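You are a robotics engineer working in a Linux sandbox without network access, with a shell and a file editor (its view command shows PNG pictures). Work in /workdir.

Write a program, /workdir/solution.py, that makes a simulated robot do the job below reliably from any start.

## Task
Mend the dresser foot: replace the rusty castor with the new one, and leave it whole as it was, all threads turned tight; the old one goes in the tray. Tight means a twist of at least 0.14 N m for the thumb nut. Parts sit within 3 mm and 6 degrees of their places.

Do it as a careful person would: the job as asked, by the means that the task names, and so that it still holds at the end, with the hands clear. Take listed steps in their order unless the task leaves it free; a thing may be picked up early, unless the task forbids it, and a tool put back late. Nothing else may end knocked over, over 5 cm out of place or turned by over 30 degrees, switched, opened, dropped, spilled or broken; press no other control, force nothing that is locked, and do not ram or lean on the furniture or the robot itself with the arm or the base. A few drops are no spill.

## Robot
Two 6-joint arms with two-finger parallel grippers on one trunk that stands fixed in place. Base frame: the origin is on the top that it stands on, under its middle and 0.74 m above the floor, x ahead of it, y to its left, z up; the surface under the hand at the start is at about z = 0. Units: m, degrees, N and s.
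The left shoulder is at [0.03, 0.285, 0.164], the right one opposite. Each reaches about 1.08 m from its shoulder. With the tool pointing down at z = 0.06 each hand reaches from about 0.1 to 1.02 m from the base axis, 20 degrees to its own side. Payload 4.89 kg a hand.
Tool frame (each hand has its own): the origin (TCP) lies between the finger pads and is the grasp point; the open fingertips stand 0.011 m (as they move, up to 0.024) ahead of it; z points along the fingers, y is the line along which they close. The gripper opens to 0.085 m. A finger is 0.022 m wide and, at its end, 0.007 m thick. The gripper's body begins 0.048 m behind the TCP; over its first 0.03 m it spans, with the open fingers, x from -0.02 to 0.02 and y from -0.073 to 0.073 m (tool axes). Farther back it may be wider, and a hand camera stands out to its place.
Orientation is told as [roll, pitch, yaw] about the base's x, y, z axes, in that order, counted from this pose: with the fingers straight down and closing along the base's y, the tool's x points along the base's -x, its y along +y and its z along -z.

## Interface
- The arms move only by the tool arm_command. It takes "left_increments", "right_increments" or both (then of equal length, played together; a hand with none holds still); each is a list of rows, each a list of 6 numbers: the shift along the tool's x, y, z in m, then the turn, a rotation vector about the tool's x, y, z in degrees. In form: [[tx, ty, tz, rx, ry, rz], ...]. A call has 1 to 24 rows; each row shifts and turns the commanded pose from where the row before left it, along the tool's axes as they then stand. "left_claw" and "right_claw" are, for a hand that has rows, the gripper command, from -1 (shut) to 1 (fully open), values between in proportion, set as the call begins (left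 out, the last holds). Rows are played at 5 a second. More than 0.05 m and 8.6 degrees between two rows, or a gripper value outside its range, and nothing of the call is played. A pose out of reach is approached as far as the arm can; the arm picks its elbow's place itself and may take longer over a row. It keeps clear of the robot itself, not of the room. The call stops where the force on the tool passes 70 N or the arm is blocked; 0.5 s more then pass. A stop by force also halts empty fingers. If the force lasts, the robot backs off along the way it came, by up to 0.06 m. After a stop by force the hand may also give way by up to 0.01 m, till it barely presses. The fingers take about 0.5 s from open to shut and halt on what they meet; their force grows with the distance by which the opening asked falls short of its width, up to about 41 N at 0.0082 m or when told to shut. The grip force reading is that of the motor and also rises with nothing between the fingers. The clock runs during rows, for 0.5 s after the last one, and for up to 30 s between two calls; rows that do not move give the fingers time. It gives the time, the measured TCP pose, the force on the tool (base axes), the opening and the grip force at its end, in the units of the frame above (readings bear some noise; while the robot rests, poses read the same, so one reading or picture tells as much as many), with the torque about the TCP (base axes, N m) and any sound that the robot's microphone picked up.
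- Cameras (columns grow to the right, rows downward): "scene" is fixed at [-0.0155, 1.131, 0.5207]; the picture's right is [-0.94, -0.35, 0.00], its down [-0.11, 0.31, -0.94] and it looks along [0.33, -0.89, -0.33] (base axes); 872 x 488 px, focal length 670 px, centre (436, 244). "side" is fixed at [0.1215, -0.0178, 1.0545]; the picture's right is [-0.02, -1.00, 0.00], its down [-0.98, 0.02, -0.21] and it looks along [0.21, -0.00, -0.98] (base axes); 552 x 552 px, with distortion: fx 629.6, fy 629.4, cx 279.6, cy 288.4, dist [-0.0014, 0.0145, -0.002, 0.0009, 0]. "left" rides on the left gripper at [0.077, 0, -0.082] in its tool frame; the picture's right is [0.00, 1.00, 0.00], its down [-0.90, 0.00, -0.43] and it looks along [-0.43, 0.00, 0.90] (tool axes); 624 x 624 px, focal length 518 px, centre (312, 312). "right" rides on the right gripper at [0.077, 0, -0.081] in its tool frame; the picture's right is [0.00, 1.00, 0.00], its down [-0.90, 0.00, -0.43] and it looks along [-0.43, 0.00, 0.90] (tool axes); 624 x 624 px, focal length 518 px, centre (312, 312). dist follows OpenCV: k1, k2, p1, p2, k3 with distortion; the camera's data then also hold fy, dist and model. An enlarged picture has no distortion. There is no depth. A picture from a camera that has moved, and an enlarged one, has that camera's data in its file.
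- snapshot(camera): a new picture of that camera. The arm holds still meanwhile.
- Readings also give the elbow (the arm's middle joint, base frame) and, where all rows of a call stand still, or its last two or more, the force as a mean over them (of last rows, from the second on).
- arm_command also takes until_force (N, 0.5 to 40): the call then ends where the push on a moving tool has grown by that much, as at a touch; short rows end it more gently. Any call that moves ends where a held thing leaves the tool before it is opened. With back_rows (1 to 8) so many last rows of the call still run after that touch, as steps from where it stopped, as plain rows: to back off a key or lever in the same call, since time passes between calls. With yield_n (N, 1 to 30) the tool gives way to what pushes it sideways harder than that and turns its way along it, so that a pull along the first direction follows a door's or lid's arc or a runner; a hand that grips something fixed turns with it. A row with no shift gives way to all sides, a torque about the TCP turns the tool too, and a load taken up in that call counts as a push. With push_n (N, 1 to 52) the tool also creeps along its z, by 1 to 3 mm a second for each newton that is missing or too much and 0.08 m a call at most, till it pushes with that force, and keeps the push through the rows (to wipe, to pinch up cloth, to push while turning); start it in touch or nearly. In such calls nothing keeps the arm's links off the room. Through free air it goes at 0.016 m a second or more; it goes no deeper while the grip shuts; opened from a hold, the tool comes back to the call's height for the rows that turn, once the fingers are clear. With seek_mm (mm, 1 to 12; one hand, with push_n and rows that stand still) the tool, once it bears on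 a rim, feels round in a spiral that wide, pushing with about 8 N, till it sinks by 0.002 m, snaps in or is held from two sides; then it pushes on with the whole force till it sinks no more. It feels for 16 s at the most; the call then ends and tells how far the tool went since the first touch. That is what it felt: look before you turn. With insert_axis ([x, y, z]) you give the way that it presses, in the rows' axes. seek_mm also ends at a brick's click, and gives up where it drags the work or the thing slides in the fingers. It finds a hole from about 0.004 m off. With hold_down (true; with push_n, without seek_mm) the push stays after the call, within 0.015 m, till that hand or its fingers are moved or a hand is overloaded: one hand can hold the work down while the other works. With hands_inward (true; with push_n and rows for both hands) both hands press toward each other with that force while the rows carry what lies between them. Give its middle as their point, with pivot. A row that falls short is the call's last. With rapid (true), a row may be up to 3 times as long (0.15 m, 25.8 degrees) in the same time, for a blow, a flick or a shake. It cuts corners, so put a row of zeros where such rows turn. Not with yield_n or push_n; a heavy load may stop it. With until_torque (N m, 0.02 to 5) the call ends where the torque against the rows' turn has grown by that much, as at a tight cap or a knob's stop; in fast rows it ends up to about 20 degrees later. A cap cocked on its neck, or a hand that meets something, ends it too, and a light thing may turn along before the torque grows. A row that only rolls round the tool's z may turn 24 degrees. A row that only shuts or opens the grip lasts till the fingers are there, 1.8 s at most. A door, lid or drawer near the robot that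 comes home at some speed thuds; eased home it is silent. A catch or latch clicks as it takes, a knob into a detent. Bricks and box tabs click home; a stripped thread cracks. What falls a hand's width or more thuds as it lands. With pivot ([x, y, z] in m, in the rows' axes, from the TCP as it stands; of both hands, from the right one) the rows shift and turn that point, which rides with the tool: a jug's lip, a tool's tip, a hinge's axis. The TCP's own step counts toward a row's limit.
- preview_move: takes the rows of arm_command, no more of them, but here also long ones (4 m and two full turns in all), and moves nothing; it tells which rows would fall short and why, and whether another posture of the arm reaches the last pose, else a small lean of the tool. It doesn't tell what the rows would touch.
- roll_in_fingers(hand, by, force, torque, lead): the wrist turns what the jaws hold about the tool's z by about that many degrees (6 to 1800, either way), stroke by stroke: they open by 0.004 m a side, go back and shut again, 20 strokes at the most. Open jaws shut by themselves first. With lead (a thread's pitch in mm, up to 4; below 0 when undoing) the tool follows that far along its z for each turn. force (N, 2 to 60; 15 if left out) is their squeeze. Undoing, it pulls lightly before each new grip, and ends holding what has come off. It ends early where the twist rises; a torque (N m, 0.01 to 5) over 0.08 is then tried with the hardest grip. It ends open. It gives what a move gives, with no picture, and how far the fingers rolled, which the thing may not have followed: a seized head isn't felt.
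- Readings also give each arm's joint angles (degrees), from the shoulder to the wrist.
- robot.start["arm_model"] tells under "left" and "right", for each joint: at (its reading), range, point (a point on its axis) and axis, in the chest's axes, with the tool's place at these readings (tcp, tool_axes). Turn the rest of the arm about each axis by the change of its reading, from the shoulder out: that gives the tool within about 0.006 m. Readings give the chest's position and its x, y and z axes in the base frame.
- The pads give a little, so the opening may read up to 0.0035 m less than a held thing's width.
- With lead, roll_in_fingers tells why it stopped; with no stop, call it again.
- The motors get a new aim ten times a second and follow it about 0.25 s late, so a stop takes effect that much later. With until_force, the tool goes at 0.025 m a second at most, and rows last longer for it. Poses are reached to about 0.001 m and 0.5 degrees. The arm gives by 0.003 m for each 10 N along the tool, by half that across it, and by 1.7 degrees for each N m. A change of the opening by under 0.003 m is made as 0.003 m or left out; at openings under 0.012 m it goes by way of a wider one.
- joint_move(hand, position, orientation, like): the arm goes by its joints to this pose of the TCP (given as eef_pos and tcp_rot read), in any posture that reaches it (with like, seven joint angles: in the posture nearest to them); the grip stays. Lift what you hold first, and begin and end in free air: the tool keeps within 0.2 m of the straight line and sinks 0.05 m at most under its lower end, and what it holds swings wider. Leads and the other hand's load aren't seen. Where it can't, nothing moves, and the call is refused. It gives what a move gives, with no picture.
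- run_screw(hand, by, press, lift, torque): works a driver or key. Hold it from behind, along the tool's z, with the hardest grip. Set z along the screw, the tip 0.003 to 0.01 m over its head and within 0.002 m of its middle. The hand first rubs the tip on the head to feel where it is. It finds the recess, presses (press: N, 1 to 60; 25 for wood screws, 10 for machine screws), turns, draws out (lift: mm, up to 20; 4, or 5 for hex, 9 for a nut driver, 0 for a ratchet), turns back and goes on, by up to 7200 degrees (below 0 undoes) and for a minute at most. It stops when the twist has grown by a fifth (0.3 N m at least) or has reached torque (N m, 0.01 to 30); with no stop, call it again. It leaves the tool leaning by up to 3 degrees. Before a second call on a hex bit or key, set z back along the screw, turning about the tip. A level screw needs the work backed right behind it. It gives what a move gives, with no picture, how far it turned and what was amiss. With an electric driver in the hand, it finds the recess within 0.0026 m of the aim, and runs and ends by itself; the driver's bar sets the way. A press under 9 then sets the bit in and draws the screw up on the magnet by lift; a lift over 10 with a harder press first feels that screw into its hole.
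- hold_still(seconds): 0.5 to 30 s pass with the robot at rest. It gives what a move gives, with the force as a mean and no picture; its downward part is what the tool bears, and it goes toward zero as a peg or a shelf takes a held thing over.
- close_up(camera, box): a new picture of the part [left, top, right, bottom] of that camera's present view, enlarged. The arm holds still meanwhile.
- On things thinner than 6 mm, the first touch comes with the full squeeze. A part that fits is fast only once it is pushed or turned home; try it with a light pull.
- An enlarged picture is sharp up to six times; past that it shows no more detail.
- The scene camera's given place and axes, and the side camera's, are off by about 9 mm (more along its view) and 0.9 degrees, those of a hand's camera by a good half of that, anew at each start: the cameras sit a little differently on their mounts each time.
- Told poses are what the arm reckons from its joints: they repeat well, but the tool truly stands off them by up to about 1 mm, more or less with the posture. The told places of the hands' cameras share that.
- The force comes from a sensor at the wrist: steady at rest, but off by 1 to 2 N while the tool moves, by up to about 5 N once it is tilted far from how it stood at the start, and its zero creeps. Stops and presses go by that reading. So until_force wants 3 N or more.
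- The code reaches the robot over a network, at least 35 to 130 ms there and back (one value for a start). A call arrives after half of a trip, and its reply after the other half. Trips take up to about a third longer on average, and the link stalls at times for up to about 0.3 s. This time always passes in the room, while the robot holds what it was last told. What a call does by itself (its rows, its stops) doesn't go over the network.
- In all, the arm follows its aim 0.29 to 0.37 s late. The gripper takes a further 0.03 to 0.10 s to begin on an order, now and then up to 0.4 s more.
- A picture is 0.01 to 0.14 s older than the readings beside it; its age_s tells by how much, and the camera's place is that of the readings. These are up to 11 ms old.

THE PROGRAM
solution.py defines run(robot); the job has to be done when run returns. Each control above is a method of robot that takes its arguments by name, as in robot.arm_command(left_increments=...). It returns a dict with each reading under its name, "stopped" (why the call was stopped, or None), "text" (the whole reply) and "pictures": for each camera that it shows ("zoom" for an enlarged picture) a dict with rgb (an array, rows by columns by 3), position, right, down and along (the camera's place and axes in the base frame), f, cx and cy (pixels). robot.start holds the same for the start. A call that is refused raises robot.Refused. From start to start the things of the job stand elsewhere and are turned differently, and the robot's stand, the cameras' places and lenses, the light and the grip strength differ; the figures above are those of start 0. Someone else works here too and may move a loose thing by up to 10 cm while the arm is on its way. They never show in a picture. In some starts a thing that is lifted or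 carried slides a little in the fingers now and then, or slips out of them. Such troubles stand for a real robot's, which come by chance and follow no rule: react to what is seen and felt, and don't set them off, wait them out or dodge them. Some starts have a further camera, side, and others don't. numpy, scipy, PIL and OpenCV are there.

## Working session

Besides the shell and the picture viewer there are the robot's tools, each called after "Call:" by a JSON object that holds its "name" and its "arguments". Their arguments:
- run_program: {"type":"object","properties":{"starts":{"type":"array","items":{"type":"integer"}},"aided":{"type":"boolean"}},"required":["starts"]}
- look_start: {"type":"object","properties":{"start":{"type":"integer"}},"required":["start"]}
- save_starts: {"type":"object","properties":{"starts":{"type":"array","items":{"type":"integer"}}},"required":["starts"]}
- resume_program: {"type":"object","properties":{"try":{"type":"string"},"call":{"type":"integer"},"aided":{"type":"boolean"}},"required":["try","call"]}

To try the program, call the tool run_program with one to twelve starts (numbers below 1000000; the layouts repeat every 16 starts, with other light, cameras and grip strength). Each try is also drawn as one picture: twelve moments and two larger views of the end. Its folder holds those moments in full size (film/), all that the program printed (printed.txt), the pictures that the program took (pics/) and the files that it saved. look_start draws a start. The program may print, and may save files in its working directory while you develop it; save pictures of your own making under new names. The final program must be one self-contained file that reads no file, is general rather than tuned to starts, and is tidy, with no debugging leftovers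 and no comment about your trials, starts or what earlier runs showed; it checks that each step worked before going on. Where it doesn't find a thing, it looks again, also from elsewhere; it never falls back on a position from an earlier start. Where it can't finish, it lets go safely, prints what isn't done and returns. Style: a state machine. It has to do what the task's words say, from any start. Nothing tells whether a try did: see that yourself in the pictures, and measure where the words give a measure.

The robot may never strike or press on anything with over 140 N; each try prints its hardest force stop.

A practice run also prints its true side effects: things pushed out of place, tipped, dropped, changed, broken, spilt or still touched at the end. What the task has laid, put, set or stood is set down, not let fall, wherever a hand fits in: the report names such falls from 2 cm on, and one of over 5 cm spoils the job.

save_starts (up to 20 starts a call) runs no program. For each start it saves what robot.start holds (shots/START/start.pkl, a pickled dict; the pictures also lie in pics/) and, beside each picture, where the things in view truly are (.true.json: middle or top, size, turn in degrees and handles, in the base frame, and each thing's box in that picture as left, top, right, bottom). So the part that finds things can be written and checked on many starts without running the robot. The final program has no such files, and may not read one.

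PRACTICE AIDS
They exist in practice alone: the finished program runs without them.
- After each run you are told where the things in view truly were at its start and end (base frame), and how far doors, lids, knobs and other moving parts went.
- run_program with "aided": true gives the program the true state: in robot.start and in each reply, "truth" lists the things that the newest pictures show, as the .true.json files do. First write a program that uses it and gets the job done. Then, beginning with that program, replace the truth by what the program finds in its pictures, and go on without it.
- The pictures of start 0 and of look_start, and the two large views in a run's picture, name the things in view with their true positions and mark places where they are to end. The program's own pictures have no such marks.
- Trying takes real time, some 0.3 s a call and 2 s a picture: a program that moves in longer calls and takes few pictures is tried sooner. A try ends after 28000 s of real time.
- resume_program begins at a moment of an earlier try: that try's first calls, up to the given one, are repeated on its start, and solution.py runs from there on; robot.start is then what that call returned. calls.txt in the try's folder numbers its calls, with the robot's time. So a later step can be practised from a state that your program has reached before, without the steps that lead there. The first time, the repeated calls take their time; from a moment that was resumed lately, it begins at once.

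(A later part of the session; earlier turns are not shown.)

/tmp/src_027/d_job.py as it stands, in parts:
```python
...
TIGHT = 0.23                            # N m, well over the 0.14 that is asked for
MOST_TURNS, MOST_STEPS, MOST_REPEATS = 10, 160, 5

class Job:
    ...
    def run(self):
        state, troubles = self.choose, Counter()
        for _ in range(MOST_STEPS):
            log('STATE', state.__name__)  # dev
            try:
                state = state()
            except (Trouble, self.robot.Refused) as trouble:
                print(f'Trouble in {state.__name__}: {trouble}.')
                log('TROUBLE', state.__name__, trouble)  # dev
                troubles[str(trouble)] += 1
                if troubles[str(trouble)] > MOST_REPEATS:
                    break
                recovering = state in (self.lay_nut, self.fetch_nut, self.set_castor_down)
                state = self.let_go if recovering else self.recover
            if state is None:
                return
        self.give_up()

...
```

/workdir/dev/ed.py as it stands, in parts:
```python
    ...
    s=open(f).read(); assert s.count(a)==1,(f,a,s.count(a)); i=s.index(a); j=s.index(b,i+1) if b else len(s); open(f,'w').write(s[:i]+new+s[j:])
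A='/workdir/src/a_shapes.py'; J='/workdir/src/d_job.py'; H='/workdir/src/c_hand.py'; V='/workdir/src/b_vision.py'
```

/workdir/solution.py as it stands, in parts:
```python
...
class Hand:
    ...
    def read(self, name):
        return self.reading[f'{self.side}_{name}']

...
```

```bash
cd /workdir; cat src/a_shapes.py src/c_hand.py
```

```text
"""Mend the dresser foot: swap its rusty castor for the new one.

The right arm folds out of the way and the left arm does the work, guided by
its own camera. Lengths are in metres and angles in degrees, in the base frame.
"""
import itertools
from collections import Counter
from dataclasses import dataclass

import cv2
import numpy as np
from scipy.fft import fft2, ifft2, next_fast_len
from scipy.optimize import least_squares
from scipy.spatial.transform import Rotation

MM = 0.001
UP = np.array([0., 0., 1.])

# The parts.
NUT_R, NUT_H, BORE_R, PITCH = 0.012, 0.015, 0.0041, 0.00125
KNURL_H, COLLAR_R = 0.009, 0.0075       # a nut is a knurled disc with a collar under it
SLANT = 50.                             # the tilt of a nut that rests on knurl and collar
STUD_TIP_R, BOLT_R = 0.0031, 0.056
PLATE_T, CORNER_R, HOLE_R = 0.003, 0.014, 0.0042
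WHEEL_R, WHEEL_W, TRAIL, AXLE_H = 0.022, 0.0175, 0.010, 0.041
HEAD_R, HEAD_H, FORK_W = 0.021, 0.010, 0.025
WOOD_AHEAD, WOOD_BEHIND, WOOD_SIDE, RIM_W = 0.095, 0.065, 0.090, 0.018
TRAY_HALF = 0.092

# Heights above the table.
BOARD_Z, TRAY_FLOOR_Z, TRAY_RIM_Z = 0.009, 0.013, 0.037
WOOD_Z, STUD_Z, RIM_Z = 0.049, 0.062, 0.071
SEATED_Z = WOOD_Z + PLATE_T + NUT_H     # top of a nut that is home
STARTED_Z = 0.075                       # top of a nut at the start of its thread


# ---------------------------------------------------------------- geometry

def heading(angle):
    """Level unit vector(s) at this angle from the x axis."""
    angle = np.radians(angle)
    return np.stack([np.cos(angle), np.sin(angle), 0 * angle], -1)


def bearing(vector):
    return np.degrees(np.arctan2(vector[1], vector[0]))


def wrap(angle, period=360.):
    return (angle + period / 2) % period - period / 2


def turn(rotation_vector):
    return Rotation.from_rotvec(rotation_vector, degrees=True).as_matrix()


def turn_vector(matrix):
    return Rotation.from_matrix(matrix).as_rotvec(degrees=True)


def tilt_of(axes):
    return np.degrees(np.arccos(min(axes[2, 2], 1.)))


def upright(axes):
    """The axes, turned the shortest way so that their z points up."""
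    return turn(np.degrees(np.cross(axes[:, 2], UP)) / np.sinc(tilt_of(axes) / 180)) @ axes


def at_height(point, z):
    return np.array([point[0], point[1], z])


def apart(a, b):
    """Level distance between points."""
    return np.linalg.norm((np.asarray(a) - b)[..., :2], axis=-1)


def corners(centre, angle):
    """The three studs of the foot, or the three holes of a plate."""
    return centre + BOLT_R * heading(angle + np.array([0., 120., 240.]))


def fit_corners(points, angle):
    """The centre and the angle of the bolt triangle from some of its corners, given by number."""
    seen, model = np.array(list(points.values())), corners(0., angle)[list(points)]
    a, b = (p[:, 0] + 1j * p[:, 1] for p in (seen - seen.mean(0), model - model.mean(0)))
    angle += np.degrees(np.angle((a * b.conj()).sum()))
    return (seen - corners(0., angle)[list(points)]).mean(0), angle


def ring(radius, sense=1, centre=0.):
    """Points of a circular edge, and directions from the face across the edge."""
    rays = heading(np.arange(0, 360, 5.))
    return centre + radius * rays, sense * rays


def rounded(vertices, radius):
    """The same for a polygon (counter-clockwise) grown by a radius."""
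    points, normals = [], []
    for a, b, c in zip(vertices, np.roll(vertices, -1, 0), np.roll(vertices, -2, 0)):
        along = np.arange(0, 1, MM / np.linalg.norm(b - a))
        bend = np.arange(0, (bearing(c - b) - bearing(b - a)) % 360, np.degrees(MM / radius))
        points += [a + t * (b - a) for t in along] + [b] * len(bend)
        normals += [bearing(b - a) - 90 + t for t in [*0 * along, *bend]]
    normals = heading(np.array(normals))
    return np.array(points) + radius * normals, normals


# Outlines of flat faces: each is a list of edges about the face's own origin.
NUT = [ring(NUT_R), ring(BORE_R, -1)]
COLLAR = [ring(COLLAR_R)]
STUD = [ring(STUD_TIP_R)]
PLATE = [rounded(corners(0., 0.), CORNER_R)] + [ring(HOLE_R, -1, c) for c in corners(0., 0.)]
WOOD = [rounded(np.array([[WOOD_AHEAD, WOOD_SIDE, 0], [-WOOD_BEHIND, WOOD_SIDE, 0],
                          [-WOOD_BEHIND, -WOOD_SIDE, 0], [WOOD_AHEAD, -WOOD_SIDE, 0]]), 0.1 * MM)]


def wheel_points(base, fork):
    """Points on the tread of a castor; the x of the fork's axes is the way that it trails."""
    spokes = heading(np.arange(0, 360, 10.))[:, [0, 2, 1]]
    rims = [[TRAIL, side * (WHEEL_W / 2 - 1.5 * MM + bevel), AXLE_H] + (WHEEL_R - bevel) * spokes
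            for side in (-1, 1) for bevel in (0, 1.5 * MM)]
    return base + np.vstack(rims) @ fork.T

# -------------------------------------------------------------------- hand

DOWN = np.diag([-1., 1., -1.])          # the tool's axes with the fingers straight down
STILL = [0.] * 6
FULLY_OPEN, SHUT, THINNEST = 0.085, 0.012, 0.0135
CAMERA_AT, CAMERA_ALONG = np.array([0.077, 0., -0.082]), np.array([-0.432, 0., 0.902])
LOOK_LEAN = 25.6                        # at this lean the camera looks straight down
TRAVEL_Z = 0.155                        # from here up the fingers pass over all on the board
YAWS = np.arange(-186., 107., 2.)       # what the left wrist reaches all over the board

# A finger and its linkage in mm: back from the tip, out from the pad, and half the width.
FINGER_HULL = np.array([[0, 7, 11], [6, 14, 11], [50, 32, 14.5], [97, 50, 15]]) * MM
FINGER_PIECES = np.array([[[0, 7, 11], [40, 7, 11]], [[6, 14, 7], [42, 14, 7]],
                          [[42, 28, 14], [100, 52, 20]]]) * MM


class Trouble(Exception):
    """A step did not work."""


def attitude(yaw, lean=0., tip=0.):
    """Tool axes that lean about the closing line and tip across it; the camera is opposite yaw."""
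    return Rotation.from_euler('ZYX', [yaw, lean, tip], degrees=True).as_matrix() @ DOWN


def angles_of(axes, near):
    """The yaw, lean and tip of tool axes, the yaw being taken near the given one."""
    yaw, lean, tip = Rotation.from_matrix(axes @ DOWN).as_euler('ZYX', degrees=True)
    return np.array([near + wrap(yaw - near), lean, tip])


def tip_reach(gap):
    """How far the fingertips stand ahead of the tool point."""
    return np.sqrt(0.0575 ** 2 - (gap / 2 - 0.0057) ** 2) - 0.0329


def room(obstacles, place, axes, gap):
    """The least distance from the fingers and the camera to any of the obstacle points."""
    x, y, z = ((obstacles - place) @ axes).T
    back = tip_reach(gap) - z
    out, half = (np.interp(back, FINGER_HULL[:, 0], FINGER_HULL[:, k]) for k in (1, 2))
    fingers = np.max([abs(y) - gap / 2 - out, abs(x) - half, -back], 0)
    camera = np.max([abs(x - 0.06) - 0.045, abs(y) - 0.03, z + 0.06], 0)
    return min(fingers.min(), camera.min())


class Hand:
    """One arm. It keeps track of the commanded pose, since all rows are relative to that."""

    def __init__(self, robot, side, reading):
        self.robot, self.side, self.reading = robot, side, reading
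        self.aim, self.aim_axes = self.place, self.axes
        self.angles = angles_of(self.axes, 0.)
        self.mount = np.zeros(6)
        self.squeezing = False

    def read(self, name):
        return self.reading[f'{self.side}_{name}']

    @property
    def place(self):
        return np.array(self.read('eef_pos'))

    @property
    def axes(self):
        return attitude(*self.read('tcp_rot')[::-1])

    @property
    def yaw(self):
        return self.angles[0]

    @property
    def gap(self):
        return self.read('finger_gap')

    @property
    def holding(self):
        return self.squeezing and self.gap > THINNEST

    @property
    def upthrust(self):
        """The upward force on the tool; a load or a pull makes it less."""
        return self.reading.get(f'{self.side}_mean force', self.read('ft_force'))[2]

    @property
    def twist(self):
        """The torque against a clockwise turn."""
        return self.read('torque')[2]

    def increments(self, rows):
        return {f'{self.side}_increments': np.array(rows, float).tolist()}

    def play(self, rows, gap=None, trust=0., **options):
        """Play rows and tell whether a force or torque given in the options ended them."""
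        claw = {}
        if gap is not None:
            claw[f'{self.side}_claw'], self.squeezing = 2 * gap / FULLY_OPEN - 1, gap == SHUT
        stopped = None
        while rows and not stopped:
            batch, rows = rows[:24], rows[24:]
            self.reading = self.robot.arm_command(**self.increments(batch), **claw, **options)
            stopped = self.reading['stopped']
            self.track(batch, 1. if stopped else 0. if rows else trust)
        if self.squeezing and not self.holding:
            raise Trouble('there is nothing between the fingers')
        if stopped and 'asked' not in stopped:
            raise Trouble(stopped)
        return bool(stopped)

    def track(self, rows, trust):
        """Follow the commanded pose; trust (0 to 1) is how far the measured one corrects it."""
        for row in rows:
            self.aim = self.aim + self.aim_axes @ row[:3]
            self.aim_axes = self.aim_axes @ turn(row[3:])
        if np.linalg.norm(self.place - self.aim) > 6 * MM:
            trust = 1.
        self.aim = self.aim + trust * (self.place - self.aim)
        self.aim_axes = self.aim_axes @ turn(trust * turn_vector(self.aim_axes.T @ self.axes))
        joints = self.read('joint angles')
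        rough = (joints[-1] - joints[0]) * (1 if self.side == 'left' else -1)
        self.angles = angles_of(self.aim_axes, rough)
        self.angles[1:] = self.angles[1:].round()

    def rows_through(self, stops, step=0.045, swing=7.5):
        """The rows that lead in straight lines through stops, each a place and angles."""
        rows, axes = [], self.aim_axes
        for (a, angles_a), (b, angles_b) in itertools.pairwise([(self.aim, self.angles), *stops]):
            change = np.subtract(angles_b, angles_a)
            count = int(max(np.linalg.norm(b - a) / step, abs(change).sum() / swing)) + 1
            for done in np.arange(1, count + 1) / count:
                following = attitude(*(angles_a + done * change))
                rows.append([*((b - a) @ axes / count), *turn_vector(axes.T @ following)])
                axes = following
        return rows

    def reaches(self, stops):
        preview = self.robot.preview_move(**self.increments(self.rows_through(stops, 0.1, 60.)))
        return 'fall short' not in preview['text']

    def move(self, place, angles=None, gap=None, step=0.045, trust=0.4):
        stop = np.asarray(place), self.angles if angles is None else angles
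        self.play(self.rows_through([stop], step), gap, trust)
        if np.linalg.norm(self.place - place) > 6 * MM:
            raise Trouble('a place is out of reach')

    def settle(self, place, angles):
        """Move, and make up for what the joints fall short by."""
        for _ in range(3):
            self.move(place, angles, step=0.02, trust=0.8)
            if apart(self.place, place) < 0.4 * MM:
                break

    def rise(self, z):
        if self.aim[2] < z - MM:
            self.move(at_height(self.aim, z))

    def shift_rows(self, height, step):
        """Rows that go straight up by this height."""
        count = int(abs(height) / step) + 1
        return [[*(height / count * UP @ self.aim_axes), 0., 0., 0.]] * count

    def feel_to(self, z, force=5.):
        """Go straight up or down to this height, where nothing should be in the way."""
        height = z - self.aim[2]
        if abs(height) > MM and self.play(self.shift_rows(height, 5 * MM), until_force=force):
            raise Trouble('something is in the way')

    def feel_along(self, place, force, angles=None):
        """Go slowly to a place, and tell whether the way was free."""
        rows = self.rows_through([(place, self.angles if angles is None else angles)], 5 * MM)
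        return not self.play(rows, trust=0.4, until_force=force)

    def touch_down(self, z, beyond, above):
        """Sink to a touch that is due at height z, give or take what is allowed."""
        for _ in range(2):
            slow = min(self.aim[2] - z, 5 * MM)
            rows = self.shift_rows(z + slow - self.aim[2], 5 * MM)
            if not self.play(rows + self.shift_rows(-slow - beyond, 1.5 * MM), until_force=4.):
                raise Trouble('there is nothing underneath')
            log('TOUCH', round((self.place[2] - z) * 1e3, 1))  # dev
            if self.place[2] < z + 4 * MM:
                break
        if self.place[2] > z + above:
            raise Trouble('the load does not come all the way down')

    def grip(self, gap):
        self.play([STILL] * 3, gap)

    def roll_rows(self, angle, pitch=0., most=23.9):
        """Rows that roll counter-clockwise by angle and follow a thread of this pitch."""
        count = int(abs(angle) / most) + 1
        return [[0., 0., -pitch * angle / 360 / count, 0., 0., -angle / count]] * count

    def see(self):
        """A view, taken once the arm is at rest, with the fingers left out of account."""
        self.play([STILL])
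        picture = self.robot.snapshot(camera=self.side)['pictures'][self.side]
        fingers = [np.array([[x * half, side * (self.gap / 2 + y * out), tip_reach(self.gap) - back]
                             for back, out, half in piece for x in (-1, 1) for y in (0, 1)])
                   for piece in FINGER_PIECES for side in (-1, 1)]
        return View(picture, self.mount, [self.place + body @ self.axes.T for body in fingers])

    def look(self, target, distance, yaw, lean):
        """A view of the target from this far off, or None if the arm does not get there."""
        self.rise(TRAVEL_Z)
        angles = yaw, lean, 0.
        place = target - attitude(*angles) @ (CAMERA_AT + distance * CAMERA_ALONG)
        if not self.reaches([(place, angles)]):
            return None
        self.move(place, angles, FULLY_OPEN)
        return self.see()

    def views(self, target, distance):
        """Views of the target: from straight above, then from farther off and other sides."""
        for farther, yaw in ((0., 0.), (0., 45.), (0.12, 0.), (0.06, -45.), (0.12, 80.)):
            view = self.look(target, distance + farther, yaw, LOOK_LEAN)
            if view is not None:
                yield view
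```

```bash
cd /workdir; cat src/b_vision.py
```

```text
# ------------------------------------------------------------------ vision

class View:
    """A picture of the hand camera; mount corrects the camera's told pose."""

    def __init__(self, picture, mount, blinds=()):
        self.picture = picture
        told = np.column_stack([picture[name] for name in ('right', 'down', 'along')])
        self.axes = told @ turn(mount[3:])
        self.position = picture['position'] + told @ mount[:3]
        self.focal = picture['f']
        self.middle = np.array([picture['cx'], picture['cy']]) - 0.5
        self.clear = np.ones(picture['rgb'].shape[:2], np.uint8)
        self.blurred = {}
        for body in blinds:
            self.hide(body)

    def pixels(self, points):
        local = (points - self.position) @ self.axes
        flat = self.focal * local[..., :2] / np.maximum(local[..., 2:], MM)
        return (flat + self.middle).astype(np.float32)

    def on_level(self, pixel, z):
        ray = self.axes @ np.append((pixel - self.middle) / self.focal, 1.)
        return self.position + ray * (z - self.position[2]) / ray[2]

    def pixel_size(self, point):
        return np.linalg.norm(point - self.position) / self.focal

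    def hide(self, body):
        """Leave out of account what the hull of these points covers."""
        cv2.fillConvexPoly(self.clear, cv2.convexHull(self.pixels(body).astype(np.int32)), 0)

    def sees(self, grid):
        return cv2.remap(self.clear, self.pixels(grid), None, cv2.INTER_NEAREST) > 0

    def shades(self, blur=0.7):
        """The logarithm of the colours, in which edges look alike in any light."""
        blur = round(max(blur, 0.7), 1)
        if blur not in self.blurred:
            rgb = self.picture['rgb'].astype(np.float32)
            self.blurred[blur] = np.log(cv2.GaussianBlur(rgb, (0, 0), blur) + 8)
        return self.blurred[blur]

    def sample(self, image, grid):
        return cv2.remap(image, self.pixels(grid), None, cv2.INTER_LINEAR,
                         borderMode=cv2.BORDER_REPLICATE)


def edge_field(shades, faint):
    """Per pixel, the doubled direction of the gradient, weighted 0 to 1 by its strength."""
    first, second = np.gradient(shades, axis=(0, 1))
    aa, bb, ab = (first * first).sum(-1), (second * second).sum(-1), (first * second).sum(-1)
    field = np.dstack([aa - bb, 2 * ab]) / (aa + bb + faint ** 2)[..., None]
    return field.astype(np.float32)


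class Plan:
    """A square of a plane, level unless axes are given, as seen face on; made from a view."""

    def __init__(self, view, centre, half, step, axes=np.eye(3)):
        ticks = np.arange(-half, half + step / 2, step)
        x, y = np.meshgrid(ticks, ticks, indexing='ij')
        self.points = centre + np.stack([x, y, 0 * x], -1) @ axes.T
        self.step = step
        self.seen = view.sees(self.points)
        self.shades = view.sample(view.shades(0.6 * step / view.pixel_size(centre)), self.points)
        edges = edge_field(self.shades, 0.06) @ np.array([1, 1j], np.complex64) * self.seen
        self.spectrum = fft2(edges, [next_fast_len(len(ticks))] * 2)

    def match(self, outline, angle=0.):
        """For each place, how well the edges follow the outline laid there (up to 1)."""
        points, normals = (np.vstack(part) @ turn(angle * UP).T for part in zip(*outline))
        cells = np.round(points[:, :2] / self.step).astype(int)
        kernel = np.zeros_like(self.spectrum)
        np.add.at(kernel, tuple(-cells.T), (normals @ [1, -1j, 0]) ** 2 / len(cells))
        return ifft2(self.spectrum * fft2(kernel)).real[:len(self.seen), :len(self.seen)]

    def best_match(self, outline, angles, allowed=True):
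        """The score, place and angle at which an outline fits best."""
        found = []
        for angle in angles:
            score = self.match(outline, angle) * allowed
            cell = np.unravel_index(score.argmax(), score.shape)
            found.append((float(score[cell]), self.points[cell], float(angle)))
        return max(found, key=lambda match: match[0])

    def ring_mean(self, image, inner, outer):
        half = int(outer / self.step)
        radius = np.hypot(*np.mgrid[-half:half + 1, -half:half + 1]) * self.step
        kernel = ((radius >= inner) & (radius <= outer)).astype(np.float32)
        return cv2.filter2D(image, -1, kernel / kernel.sum())

    def peaks(self, score, least):
        """The places where a score has a peak, with the scores, best first."""
        size = 2 * int(8 * MM / self.step) + 1
        tops = (score >= cv2.dilate(score, np.ones((size, size)))) & (score > least)
        return sorted(zip(self.points[tops], score[tops]), key=lambda peak: -peak[1])[:12]

    def nuts(self, least):
        red, green, blue = np.moveaxis(self.shades, -1, 0)
        brass = (green - blue) - 1.5 * (red - green)
        brighter = self.ring_mean(brass, 6 * MM, 10 * MM) - self.ring_mean(brass, 15 * MM, 20 * MM)
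        score = 0.5 * self.match(NUT[:1]) + 0.3 * self.match(NUT[1:]) + np.clip(brighter, -0.1, 0.3)
        return self.peaks(score, least)

    def yellowness(self):
        return self.shades @ np.float32([-0.8, 1.8, -1.]) * self.seen

    def brass(self):
        """The places of nut-sized patches of yellow, with their scores, best first."""
        yellow = self.yellowness()
        yellow = np.maximum(yellow - np.median(yellow[self.seen]), 0.)
        contrast = self.ring_mean(yellow, 0, 9 * MM) - self.ring_mean(yellow, 17 * MM, 22 * MM)
        return self.peaks(contrast, 0.17)

    def studs(self, least):
        steel = self.shades[..., 2] - self.shades[..., 0]
        bluer = self.ring_mean(steel, 0, 2.5 * MM) - self.ring_mean(steel, 5 * MM, 8 * MM)
        return self.peaks(0.7 * self.match(STUD) + np.clip(bluer, -0.1, 0.3), least)


def first_edges(view, points, normals, reach):
    """How far along each normal the first clear edge lies (NaN where there is none)."""
    ticks = np.arange(-reach - 1.5 * MM, reach, 0.1 * MM)
    grid = points[:, None] + ticks[:, None] * normals[:, None]
    slope = np.linalg.norm(np.gradient(view.sample(view.shades(), grid), axis=1), axis=-1)
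    slope = cv2.GaussianBlur(slope, (7, 1), 1.2)
    near = ticks > -reach
    seen = view.sees(grid)[:, near].all(1)
    grain = np.median(slope[seen][:, ~near]) if seen.any() else 0.
    slope = slope[:, near]
    least = np.maximum(0.35 * slope.max(1, keepdims=True), 3 * grain + 0.001)
    inner = slope[:, 1:-1]
    edge = (inner >= slope[:, :-2]) & (inner > slope[:, 2:]) & (inner > least)
    return np.where(edge.any(1) & seen, ticks[near][edge.argmax(1) + 1], np.nan), seen


def edge_misses(view, points, normals, centre, axes, reach):
    """How far (mm) the edges in a view lie from a flat outline, and how its pose changes that."""
    arms, across = points @ axes.T, normals @ axes.T
    offsets, seen = first_edges(view, centre + arms, across, reach * MM)
    rays = centre + arms - view.position
    levers = across - np.outer((across * rays).sum(1) / (rays @ axes[:, 2]), axes[:, 2])
    return offsets / MM, np.hstack([levers, np.cross(arms, levers)]), seen


def fit_outline(views, outline, centre, axes=np.eye(3),
                shift=(3, 3, 0), twist=(0, 0, 0), reach=1.5):
    """Refine the pose of a flat face from its edges in one or more views.

    shift (mm) and twist (degrees) tell how far the pose may be off along and about the base
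    axes, and reach (mm) how far from the outline its edges are sought. Returns the centre, the
    axes, and the share of the outline's visible part that lies on an edge.
    """
    points, normals = (np.vstack(part) for part in zip(*outline))
    parts = np.repeat(np.eye(len(outline)), [len(edge[0]) for edge in outline], 0)
    spread = np.r_[np.multiply(shift, MM), np.radians(twist), [0.5 * MM] * len(outline)]
    moved = np.zeros(len(spread))
    for span in (reach, reach, (reach + 1) / 2, 1.):
        offsets, levers, seen = map(np.concatenate, zip(
            *(edge_misses(view, points, normals, centre, axes, span) for view in views)))
        found = np.isfinite(offsets)
        if found.sum() < 20:
            return centre, axes, 0.
        rows = (np.hstack([levers, np.vstack([parts] * len(views))]) * spread)[found] / MM
        offsets, weights = offsets[found], np.ones(found.sum())
        for scale in (1., 0.6, 0.4, 0.3, 0.3, 0.3):
            weighted = rows.T * weights ** 2
            step = np.linalg.solve(weighted @ rows + 0.5 * np.eye(len(spread)),
                                   weighted @ offsets - 0.5 * moved)
            misses = offsets - rows @ step
            weights = 1 / (1 + (misses / scale) ** 2)
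        moved[:6] += step[:6]
        centre = centre + (step * spread)[:3]
        axes = turn(np.degrees((step * spread)[3:6])) @ axes
    return centre, axes, (abs(misses) < 0.45).sum() / max(seen.sum(), len(seen) / 2)


def find_nut(view, guess, within):
    """The top of an upright nut near the guess and at its height, or None."""
    for top, score in Plan(view, guess, within + 20 * MM, 0.6 * MM).nuts(0.45):
        if apart(top, guess) < within:
            top, _, quality = fit_outline([view], NUT, top)
            if score > 0.7 or quality > 0.55:
                return top
    return None


def shows_collar(view, top):
    """Whether the flat-lying nut with this top is upside down."""
    plan = Plan(view, top, 16 * MM, 0.4 * MM)
    bore = plan.match(NUT[1:]) * (apart(plan.points, top) < 6 * MM)
    log('COLLAR', round(float(plan.match(COLLAR).flat[bore.argmax()]), 2), round(float(bore.max()), 2))  # dev
    return bore.max() > 0.3 and plan.match(COLLAR).flat[bore.argmax()] > 0.11


def nut_axis(view, top):
    """The axis (collar to top face) of a nut that lies flat or aslant, as seen from above."""
    def score(axes):
        face = top + KNURL_H / 2 * at_height(axes[:, 2], 0.)
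        plan = Plan(view, face, 18 * MM, 0.4 * MM, axes)
        return (plan.match(NUT) * (apart(plan.points, face) < 4.5 * MM)).max()

    axes = max([np.eye(3), *turn(SLANT * heading(np.arange(0, 360, 10.)))], key=score)
    log('AXIS', round(float(score(np.eye(3))), 2), round(float(max(map(score, turn(SLANT * heading(np.arange(0, 360, 10.)))))), 2))  # dev
    return -UP if tilt_of(axes) == 0 and shows_collar(view, top) else axes[:, 2]


def find_fallen_nut(view, guess):
    """The knurl's middle and the axis of a nut, from its silhouette as seen from above, or None."""
    plan = Plan(view, guess, 35 * MM, 0.5 * MM)
    yellow = plan.yellowness()
    votes = np.clip((yellow - np.percentile(yellow, 96) + 0.17) / 0.08, -1, 1)
    offsets = (plan.points - guess)[40:-40, 40:-40]
    shapes = [(None, (apart(offsets, 0.) > BORE_R) & (apart(offsets, 0.) < NUT_R))]
    for axis in heading(np.arange(0, 360, 5.)):
        depth, aside = KNURL_H / 2 - offsets @ axis, abs(offsets @ np.cross(UP, axis))
        radius = np.where(depth < KNURL_H, NUT_R, COLLAR_R)
        shapes.append((axis, (depth > 0) & (depth < NUT_H) & (aside < radius)))
    near, poses = apart(plan.points, guess) < 10 * MM, []
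    for axis, shape in shapes:
        score = cv2.filter2D(votes, -1, shape.astype(np.float32)) * near
        cell = np.unravel_index(score.argmax(), score.shape)
        poses.append((score[cell], score[cell] / shape.sum(), plan.points[cell], axis))
    _, share, middle, axis = max(poses, key=lambda pose: pose[0])
    if axis is None:
        axis = nut_axis(view, middle + (NUT_H - NUT_R) * UP)
    log('FALLEN', round(share, 2), middle, axis.round(2), round(poses[0][0]), round(max(p[0] for p in poses[1:])))  # dev
    return (middle, axis) if share > 0.4 else None


def find_stud(view, guess, within):
    """The tip of a stud near the guess, or None."""
    for tip, _ in Plan(view, guess, within + 10 * MM, 0.4 * MM).studs(0.3):
        if apart(tip, guess) < within:
            tip, _, quality = fit_outline([view], STUD, tip, reach=1.)
            if quality > 0.6:
                return tip
    return None


def find_plate(view, guess, axes, within, turns=(0.,), sags=(0.,), outline=PLATE):
    """The centre and the axes of a plate's top, or None. It may be turned or have sunk."""
    step = max(0.8 * MM, 2 * view.pixel_size(guess))
    plans = (Plan(view, guess - sag * UP, within + 0.08, step, axes) for sag in sags)
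    fits = (plan.best_match(outline, turns, apart(plan.points, guess) < within) for plan in plans)
    score, centre, angle = max(fits, key=lambda fit: fit[0])
    centre, found, quality = fit_outline([view], outline, centre, axes @ turn(angle * UP),
                                         shift=(3, 3, 3), twist=(3, 3, 3))
    log('PLATE', round(score, 2), round(quality, 2), centre - guess, turn_vector(found @ axes.T))  # dev
    return (centre, found) if score > 0.55 or (score > 0.25 and quality > 0.48) else None


def find_loose_plate(views, guess, avoid):
    """The same for a plate that lies anywhere near, level or askew, from views of two sides."""
    tilts = [turn(tilt * heading(way)) for tilt in (0, 12, 24, 36)
             for way in np.linspace(0, 360, max(tilt // 2, 1), endpoint=False)]
    seeds = []
    for axes, z in itertools.product(tilts, np.arange(-0.04, 0.13, 0.028)):
        plan = Plan(views[0], at_height(guess, z), 0.24, 3 * MM, axes)
        heights = plan.points[..., 2]
        allowed = (heights > BOARD_Z + tilt_of(axes) * 0.5 * MM) & (heights < 0.09)
        if avoid is not None:
            allowed &= apart(plan.points, avoid) > 0.06
        if allowed.any():
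            score, centre, angle = plan.best_match(PLATE, range(0, 120, 5), allowed)
            seeds.append((score, centre, axes @ turn(angle * UP)))
    poses = []
    for _, centre, axes in sorted(seeds, key=lambda seed: -seed[0])[:30]:
        for some, reach in ((views[:1], 4.), (views, 5.), (views, 2.)):
            centre, axes, _ = fit_outline(some, PLATE, centre, axes, (8, 8, 12), (8, 8, 4), reach)
        scores = [Plan(view, centre, 0.075, 1.5 * MM, axes).match(PLATE)[50, 50] for view in views]
        poses.append((np.mean(scores), centre, axes))
    score, centre, axes = max(poses, key=lambda pose: pose[0])
    log('LOOSE', round(score, 2), centre, turn_vector(axes), round(tilt_of(axes), 1))  # dev
    return (centre, axes) if score > 0.4 else None


def find_wood(view, guess, angle):
    """The centre and the angle of the foot from the outline of its wood, or None."""
    plan = Plan(view, guess, 0.26, 1.5 * MM)
    score, centre, angle = plan.best_match(WOOD, angle + np.arange(-45, 46, 1.5))
    centre, axes, _ = fit_outline([view], WOOD, centre, turn(angle * UP), twist=(0, 0, 2), reach=2.)
    log('WOOD', round(score, 2), centre - guess, round(bearing(axes[:, 0]), 1))  # dev
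    return (centre, bearing(axes[:, 0])) if score > 0.5 else None


def find_fork(view, base, axes):
    """The axes of the fork of a castor whose plate has this pose, from its wheel's outline."""
    blur = max(0.5 * MM / view.pixel_size(base + AXLE_H * UP), 1.)
    field = edge_field(view.shades(blur), 0.08 / blur)

    def score(angle):
        hull = cv2.convexHull(view.pixels(wheel_points(base, axes @ turn(angle * UP))))[:, 0]
        hull = np.vstack([hull, hull[:1]])
        run = np.r_[0, np.cumsum(np.linalg.norm(np.diff(hull, axis=0), axis=1))]
        marks = np.linspace(0, run[-1], 120, endpoint=False)
        rim = np.column_stack([np.interp(marks, run, hull[:, k]) for k in (0, 1)])
        doubled = 2 * np.arctan2(*(np.roll(rim, -1, 0) - np.roll(rim, 1, 0)).T[::-1])
        edges = cv2.remap(field, rim[None].astype(np.float32), None, cv2.INTER_LINEAR)[0]
        return float(np.mean(edges[:, 0] * np.cos(doubled) - edges[:, 1] * np.sin(doubled)))

    angle = max(np.arange(-180, 180, 1.5), key=score)
    log('FORK', wrap(angle - 180), round(score(angle), 2))  # dev
    return axes @ turn(angle * UP)


def find_tray(view, guess):
    """The middle of the square that best covers what is red, and the share of it seen so."""
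    plan = Plan(view, at_height(guess, TRAY_RIM_Z), 0.3, 3 * MM)
    red, green, blue = np.moveaxis(plan.shades, -1, 0)
    votes = np.where((red - green) - 1.5 * abs(green - blue) > 0.25, 1., -1.) * plan.seen
    offsets = (plan.points - at_height(guess, TRAY_RIM_Z))[55:-55, 55:-55]
    scores = []
    for angle in range(0, 90, 5):
        square = abs(offsets @ turn(angle * UP)).max(-1) < TRAY_HALF
        kernel = square / square.sum()
        scores.append(cv2.filter2D(votes, -1, kernel, borderType=cv2.BORDER_CONSTANT))
    score = np.max(scores, 0)
    return at_height(plan.points[score > score.max() - 0.01].mean(0), TRAY_FLOOR_Z), score.max()


def find_seated_nuts(view, guess):
    """The centre and the angle of the foot from the triangle of its three nuts, or None."""
    peaks = Plan(view, at_height(guess, SEATED_Z), 0.25, MM).nuts(0.5)
    for trio in itertools.combinations([top for top, _ in peaks], 3):
        tops = np.array(trio)
        if abs(apart(tops, np.roll(tops, 1, 0)) - BOLT_R * 3 ** 0.5).max() < 5 * MM:
            centre = tops.mean(0)
            wood = Plan(view, at_height(centre, WOOD_Z), 0.16, 1.5 * MM)
            near = apart(wood.points, centre) < 15 * MM
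            spokes = [bearing(top - centre) for top in tops]
            return centre, wood.best_match(WOOD, spokes, near)[2]
    return None


def calibrate(sights, centre, angle):
    """The camera's mount and the foot's pose from sights of the three seated nuts.

    A sight is a picture, the number of a nut and its pixel. Also returns the largest miss.
    """
    def misses(x):
        tops = corners(np.append(x[6:8], SEATED_Z), x[8])
        seen = [(View(picture, x[:6]).on_level(pixel, SEATED_Z) - tops[k])[:2] / (0.2 * MM)
                for picture, k, pixel in sights]
        return np.concatenate(seen + [x[:3] / (5 * MM), x[3:6] / 0.6])

    fit = least_squares(misses, np.r_[np.zeros(6), centre[:2], angle], loss='soft_l1',
                        x_scale=[MM] * 3 + [0.1] * 3 + [MM, MM, 0.1])
    return fit.x[:6], np.append(fit.x[6:8], WOOD_Z), fit.x[8], abs(fit.fun[:-6]).max() * 0.2 * MM
```

```bash
cd /workdir; python3 - <<'EOF'
p='src/d_job.py'
s=open(p).read()
old="""                troubles[str(trouble)] += 1
                if troubles[str(trouble)] > MOST_REPEATS:
                    break
"""
new="""                troubles[state, str(trouble)] += 1
                if troubles[state, str(trouble)] > MOST_REPEATS:
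                    break
"""
assert s.count(old)==1
s=s.replace(old,new)
old2="MOST_TURNS, MOST_STEPS, MOST_REPEATS = 10, 160, 5"
assert s.count(old2)==1
s=s.replace(old2,"MOST_TURNS, MOST_STEPS, MOST_REPEATS = 10, 200, 5")
open(p,'w').write(s)
EOF
dev/build.sh final; diff solution.py /tmp/final_026.py; cp solution.py /tmp/final_028.py; rm -rf /tmp/src_028; cp -r src /tmp/src_028; grep -n "log(" solution.py | head
```

```text
1462 solution.py
814c814
< MOST_TURNS, MOST_STEPS, MOST_REPEATS = 10, 200, 5
---
> MOST_TURNS, MOST_STEPS, MOST_REPEATS = 10, 160, 5
837,838c837,838
<                 troubles[state, str(trouble)] += 1
<                 if troubles[state, str(trouble)] > MOST_REPEATS:
---
>                 troubles[str(trouble)] += 1
>                 if troubles[str(trouble)] > MOST_REPEATS:
167:            self.blurred[blur] = np.log(cv2.GaussianBlur(rgb, (0, 0), blur) + 8)
```

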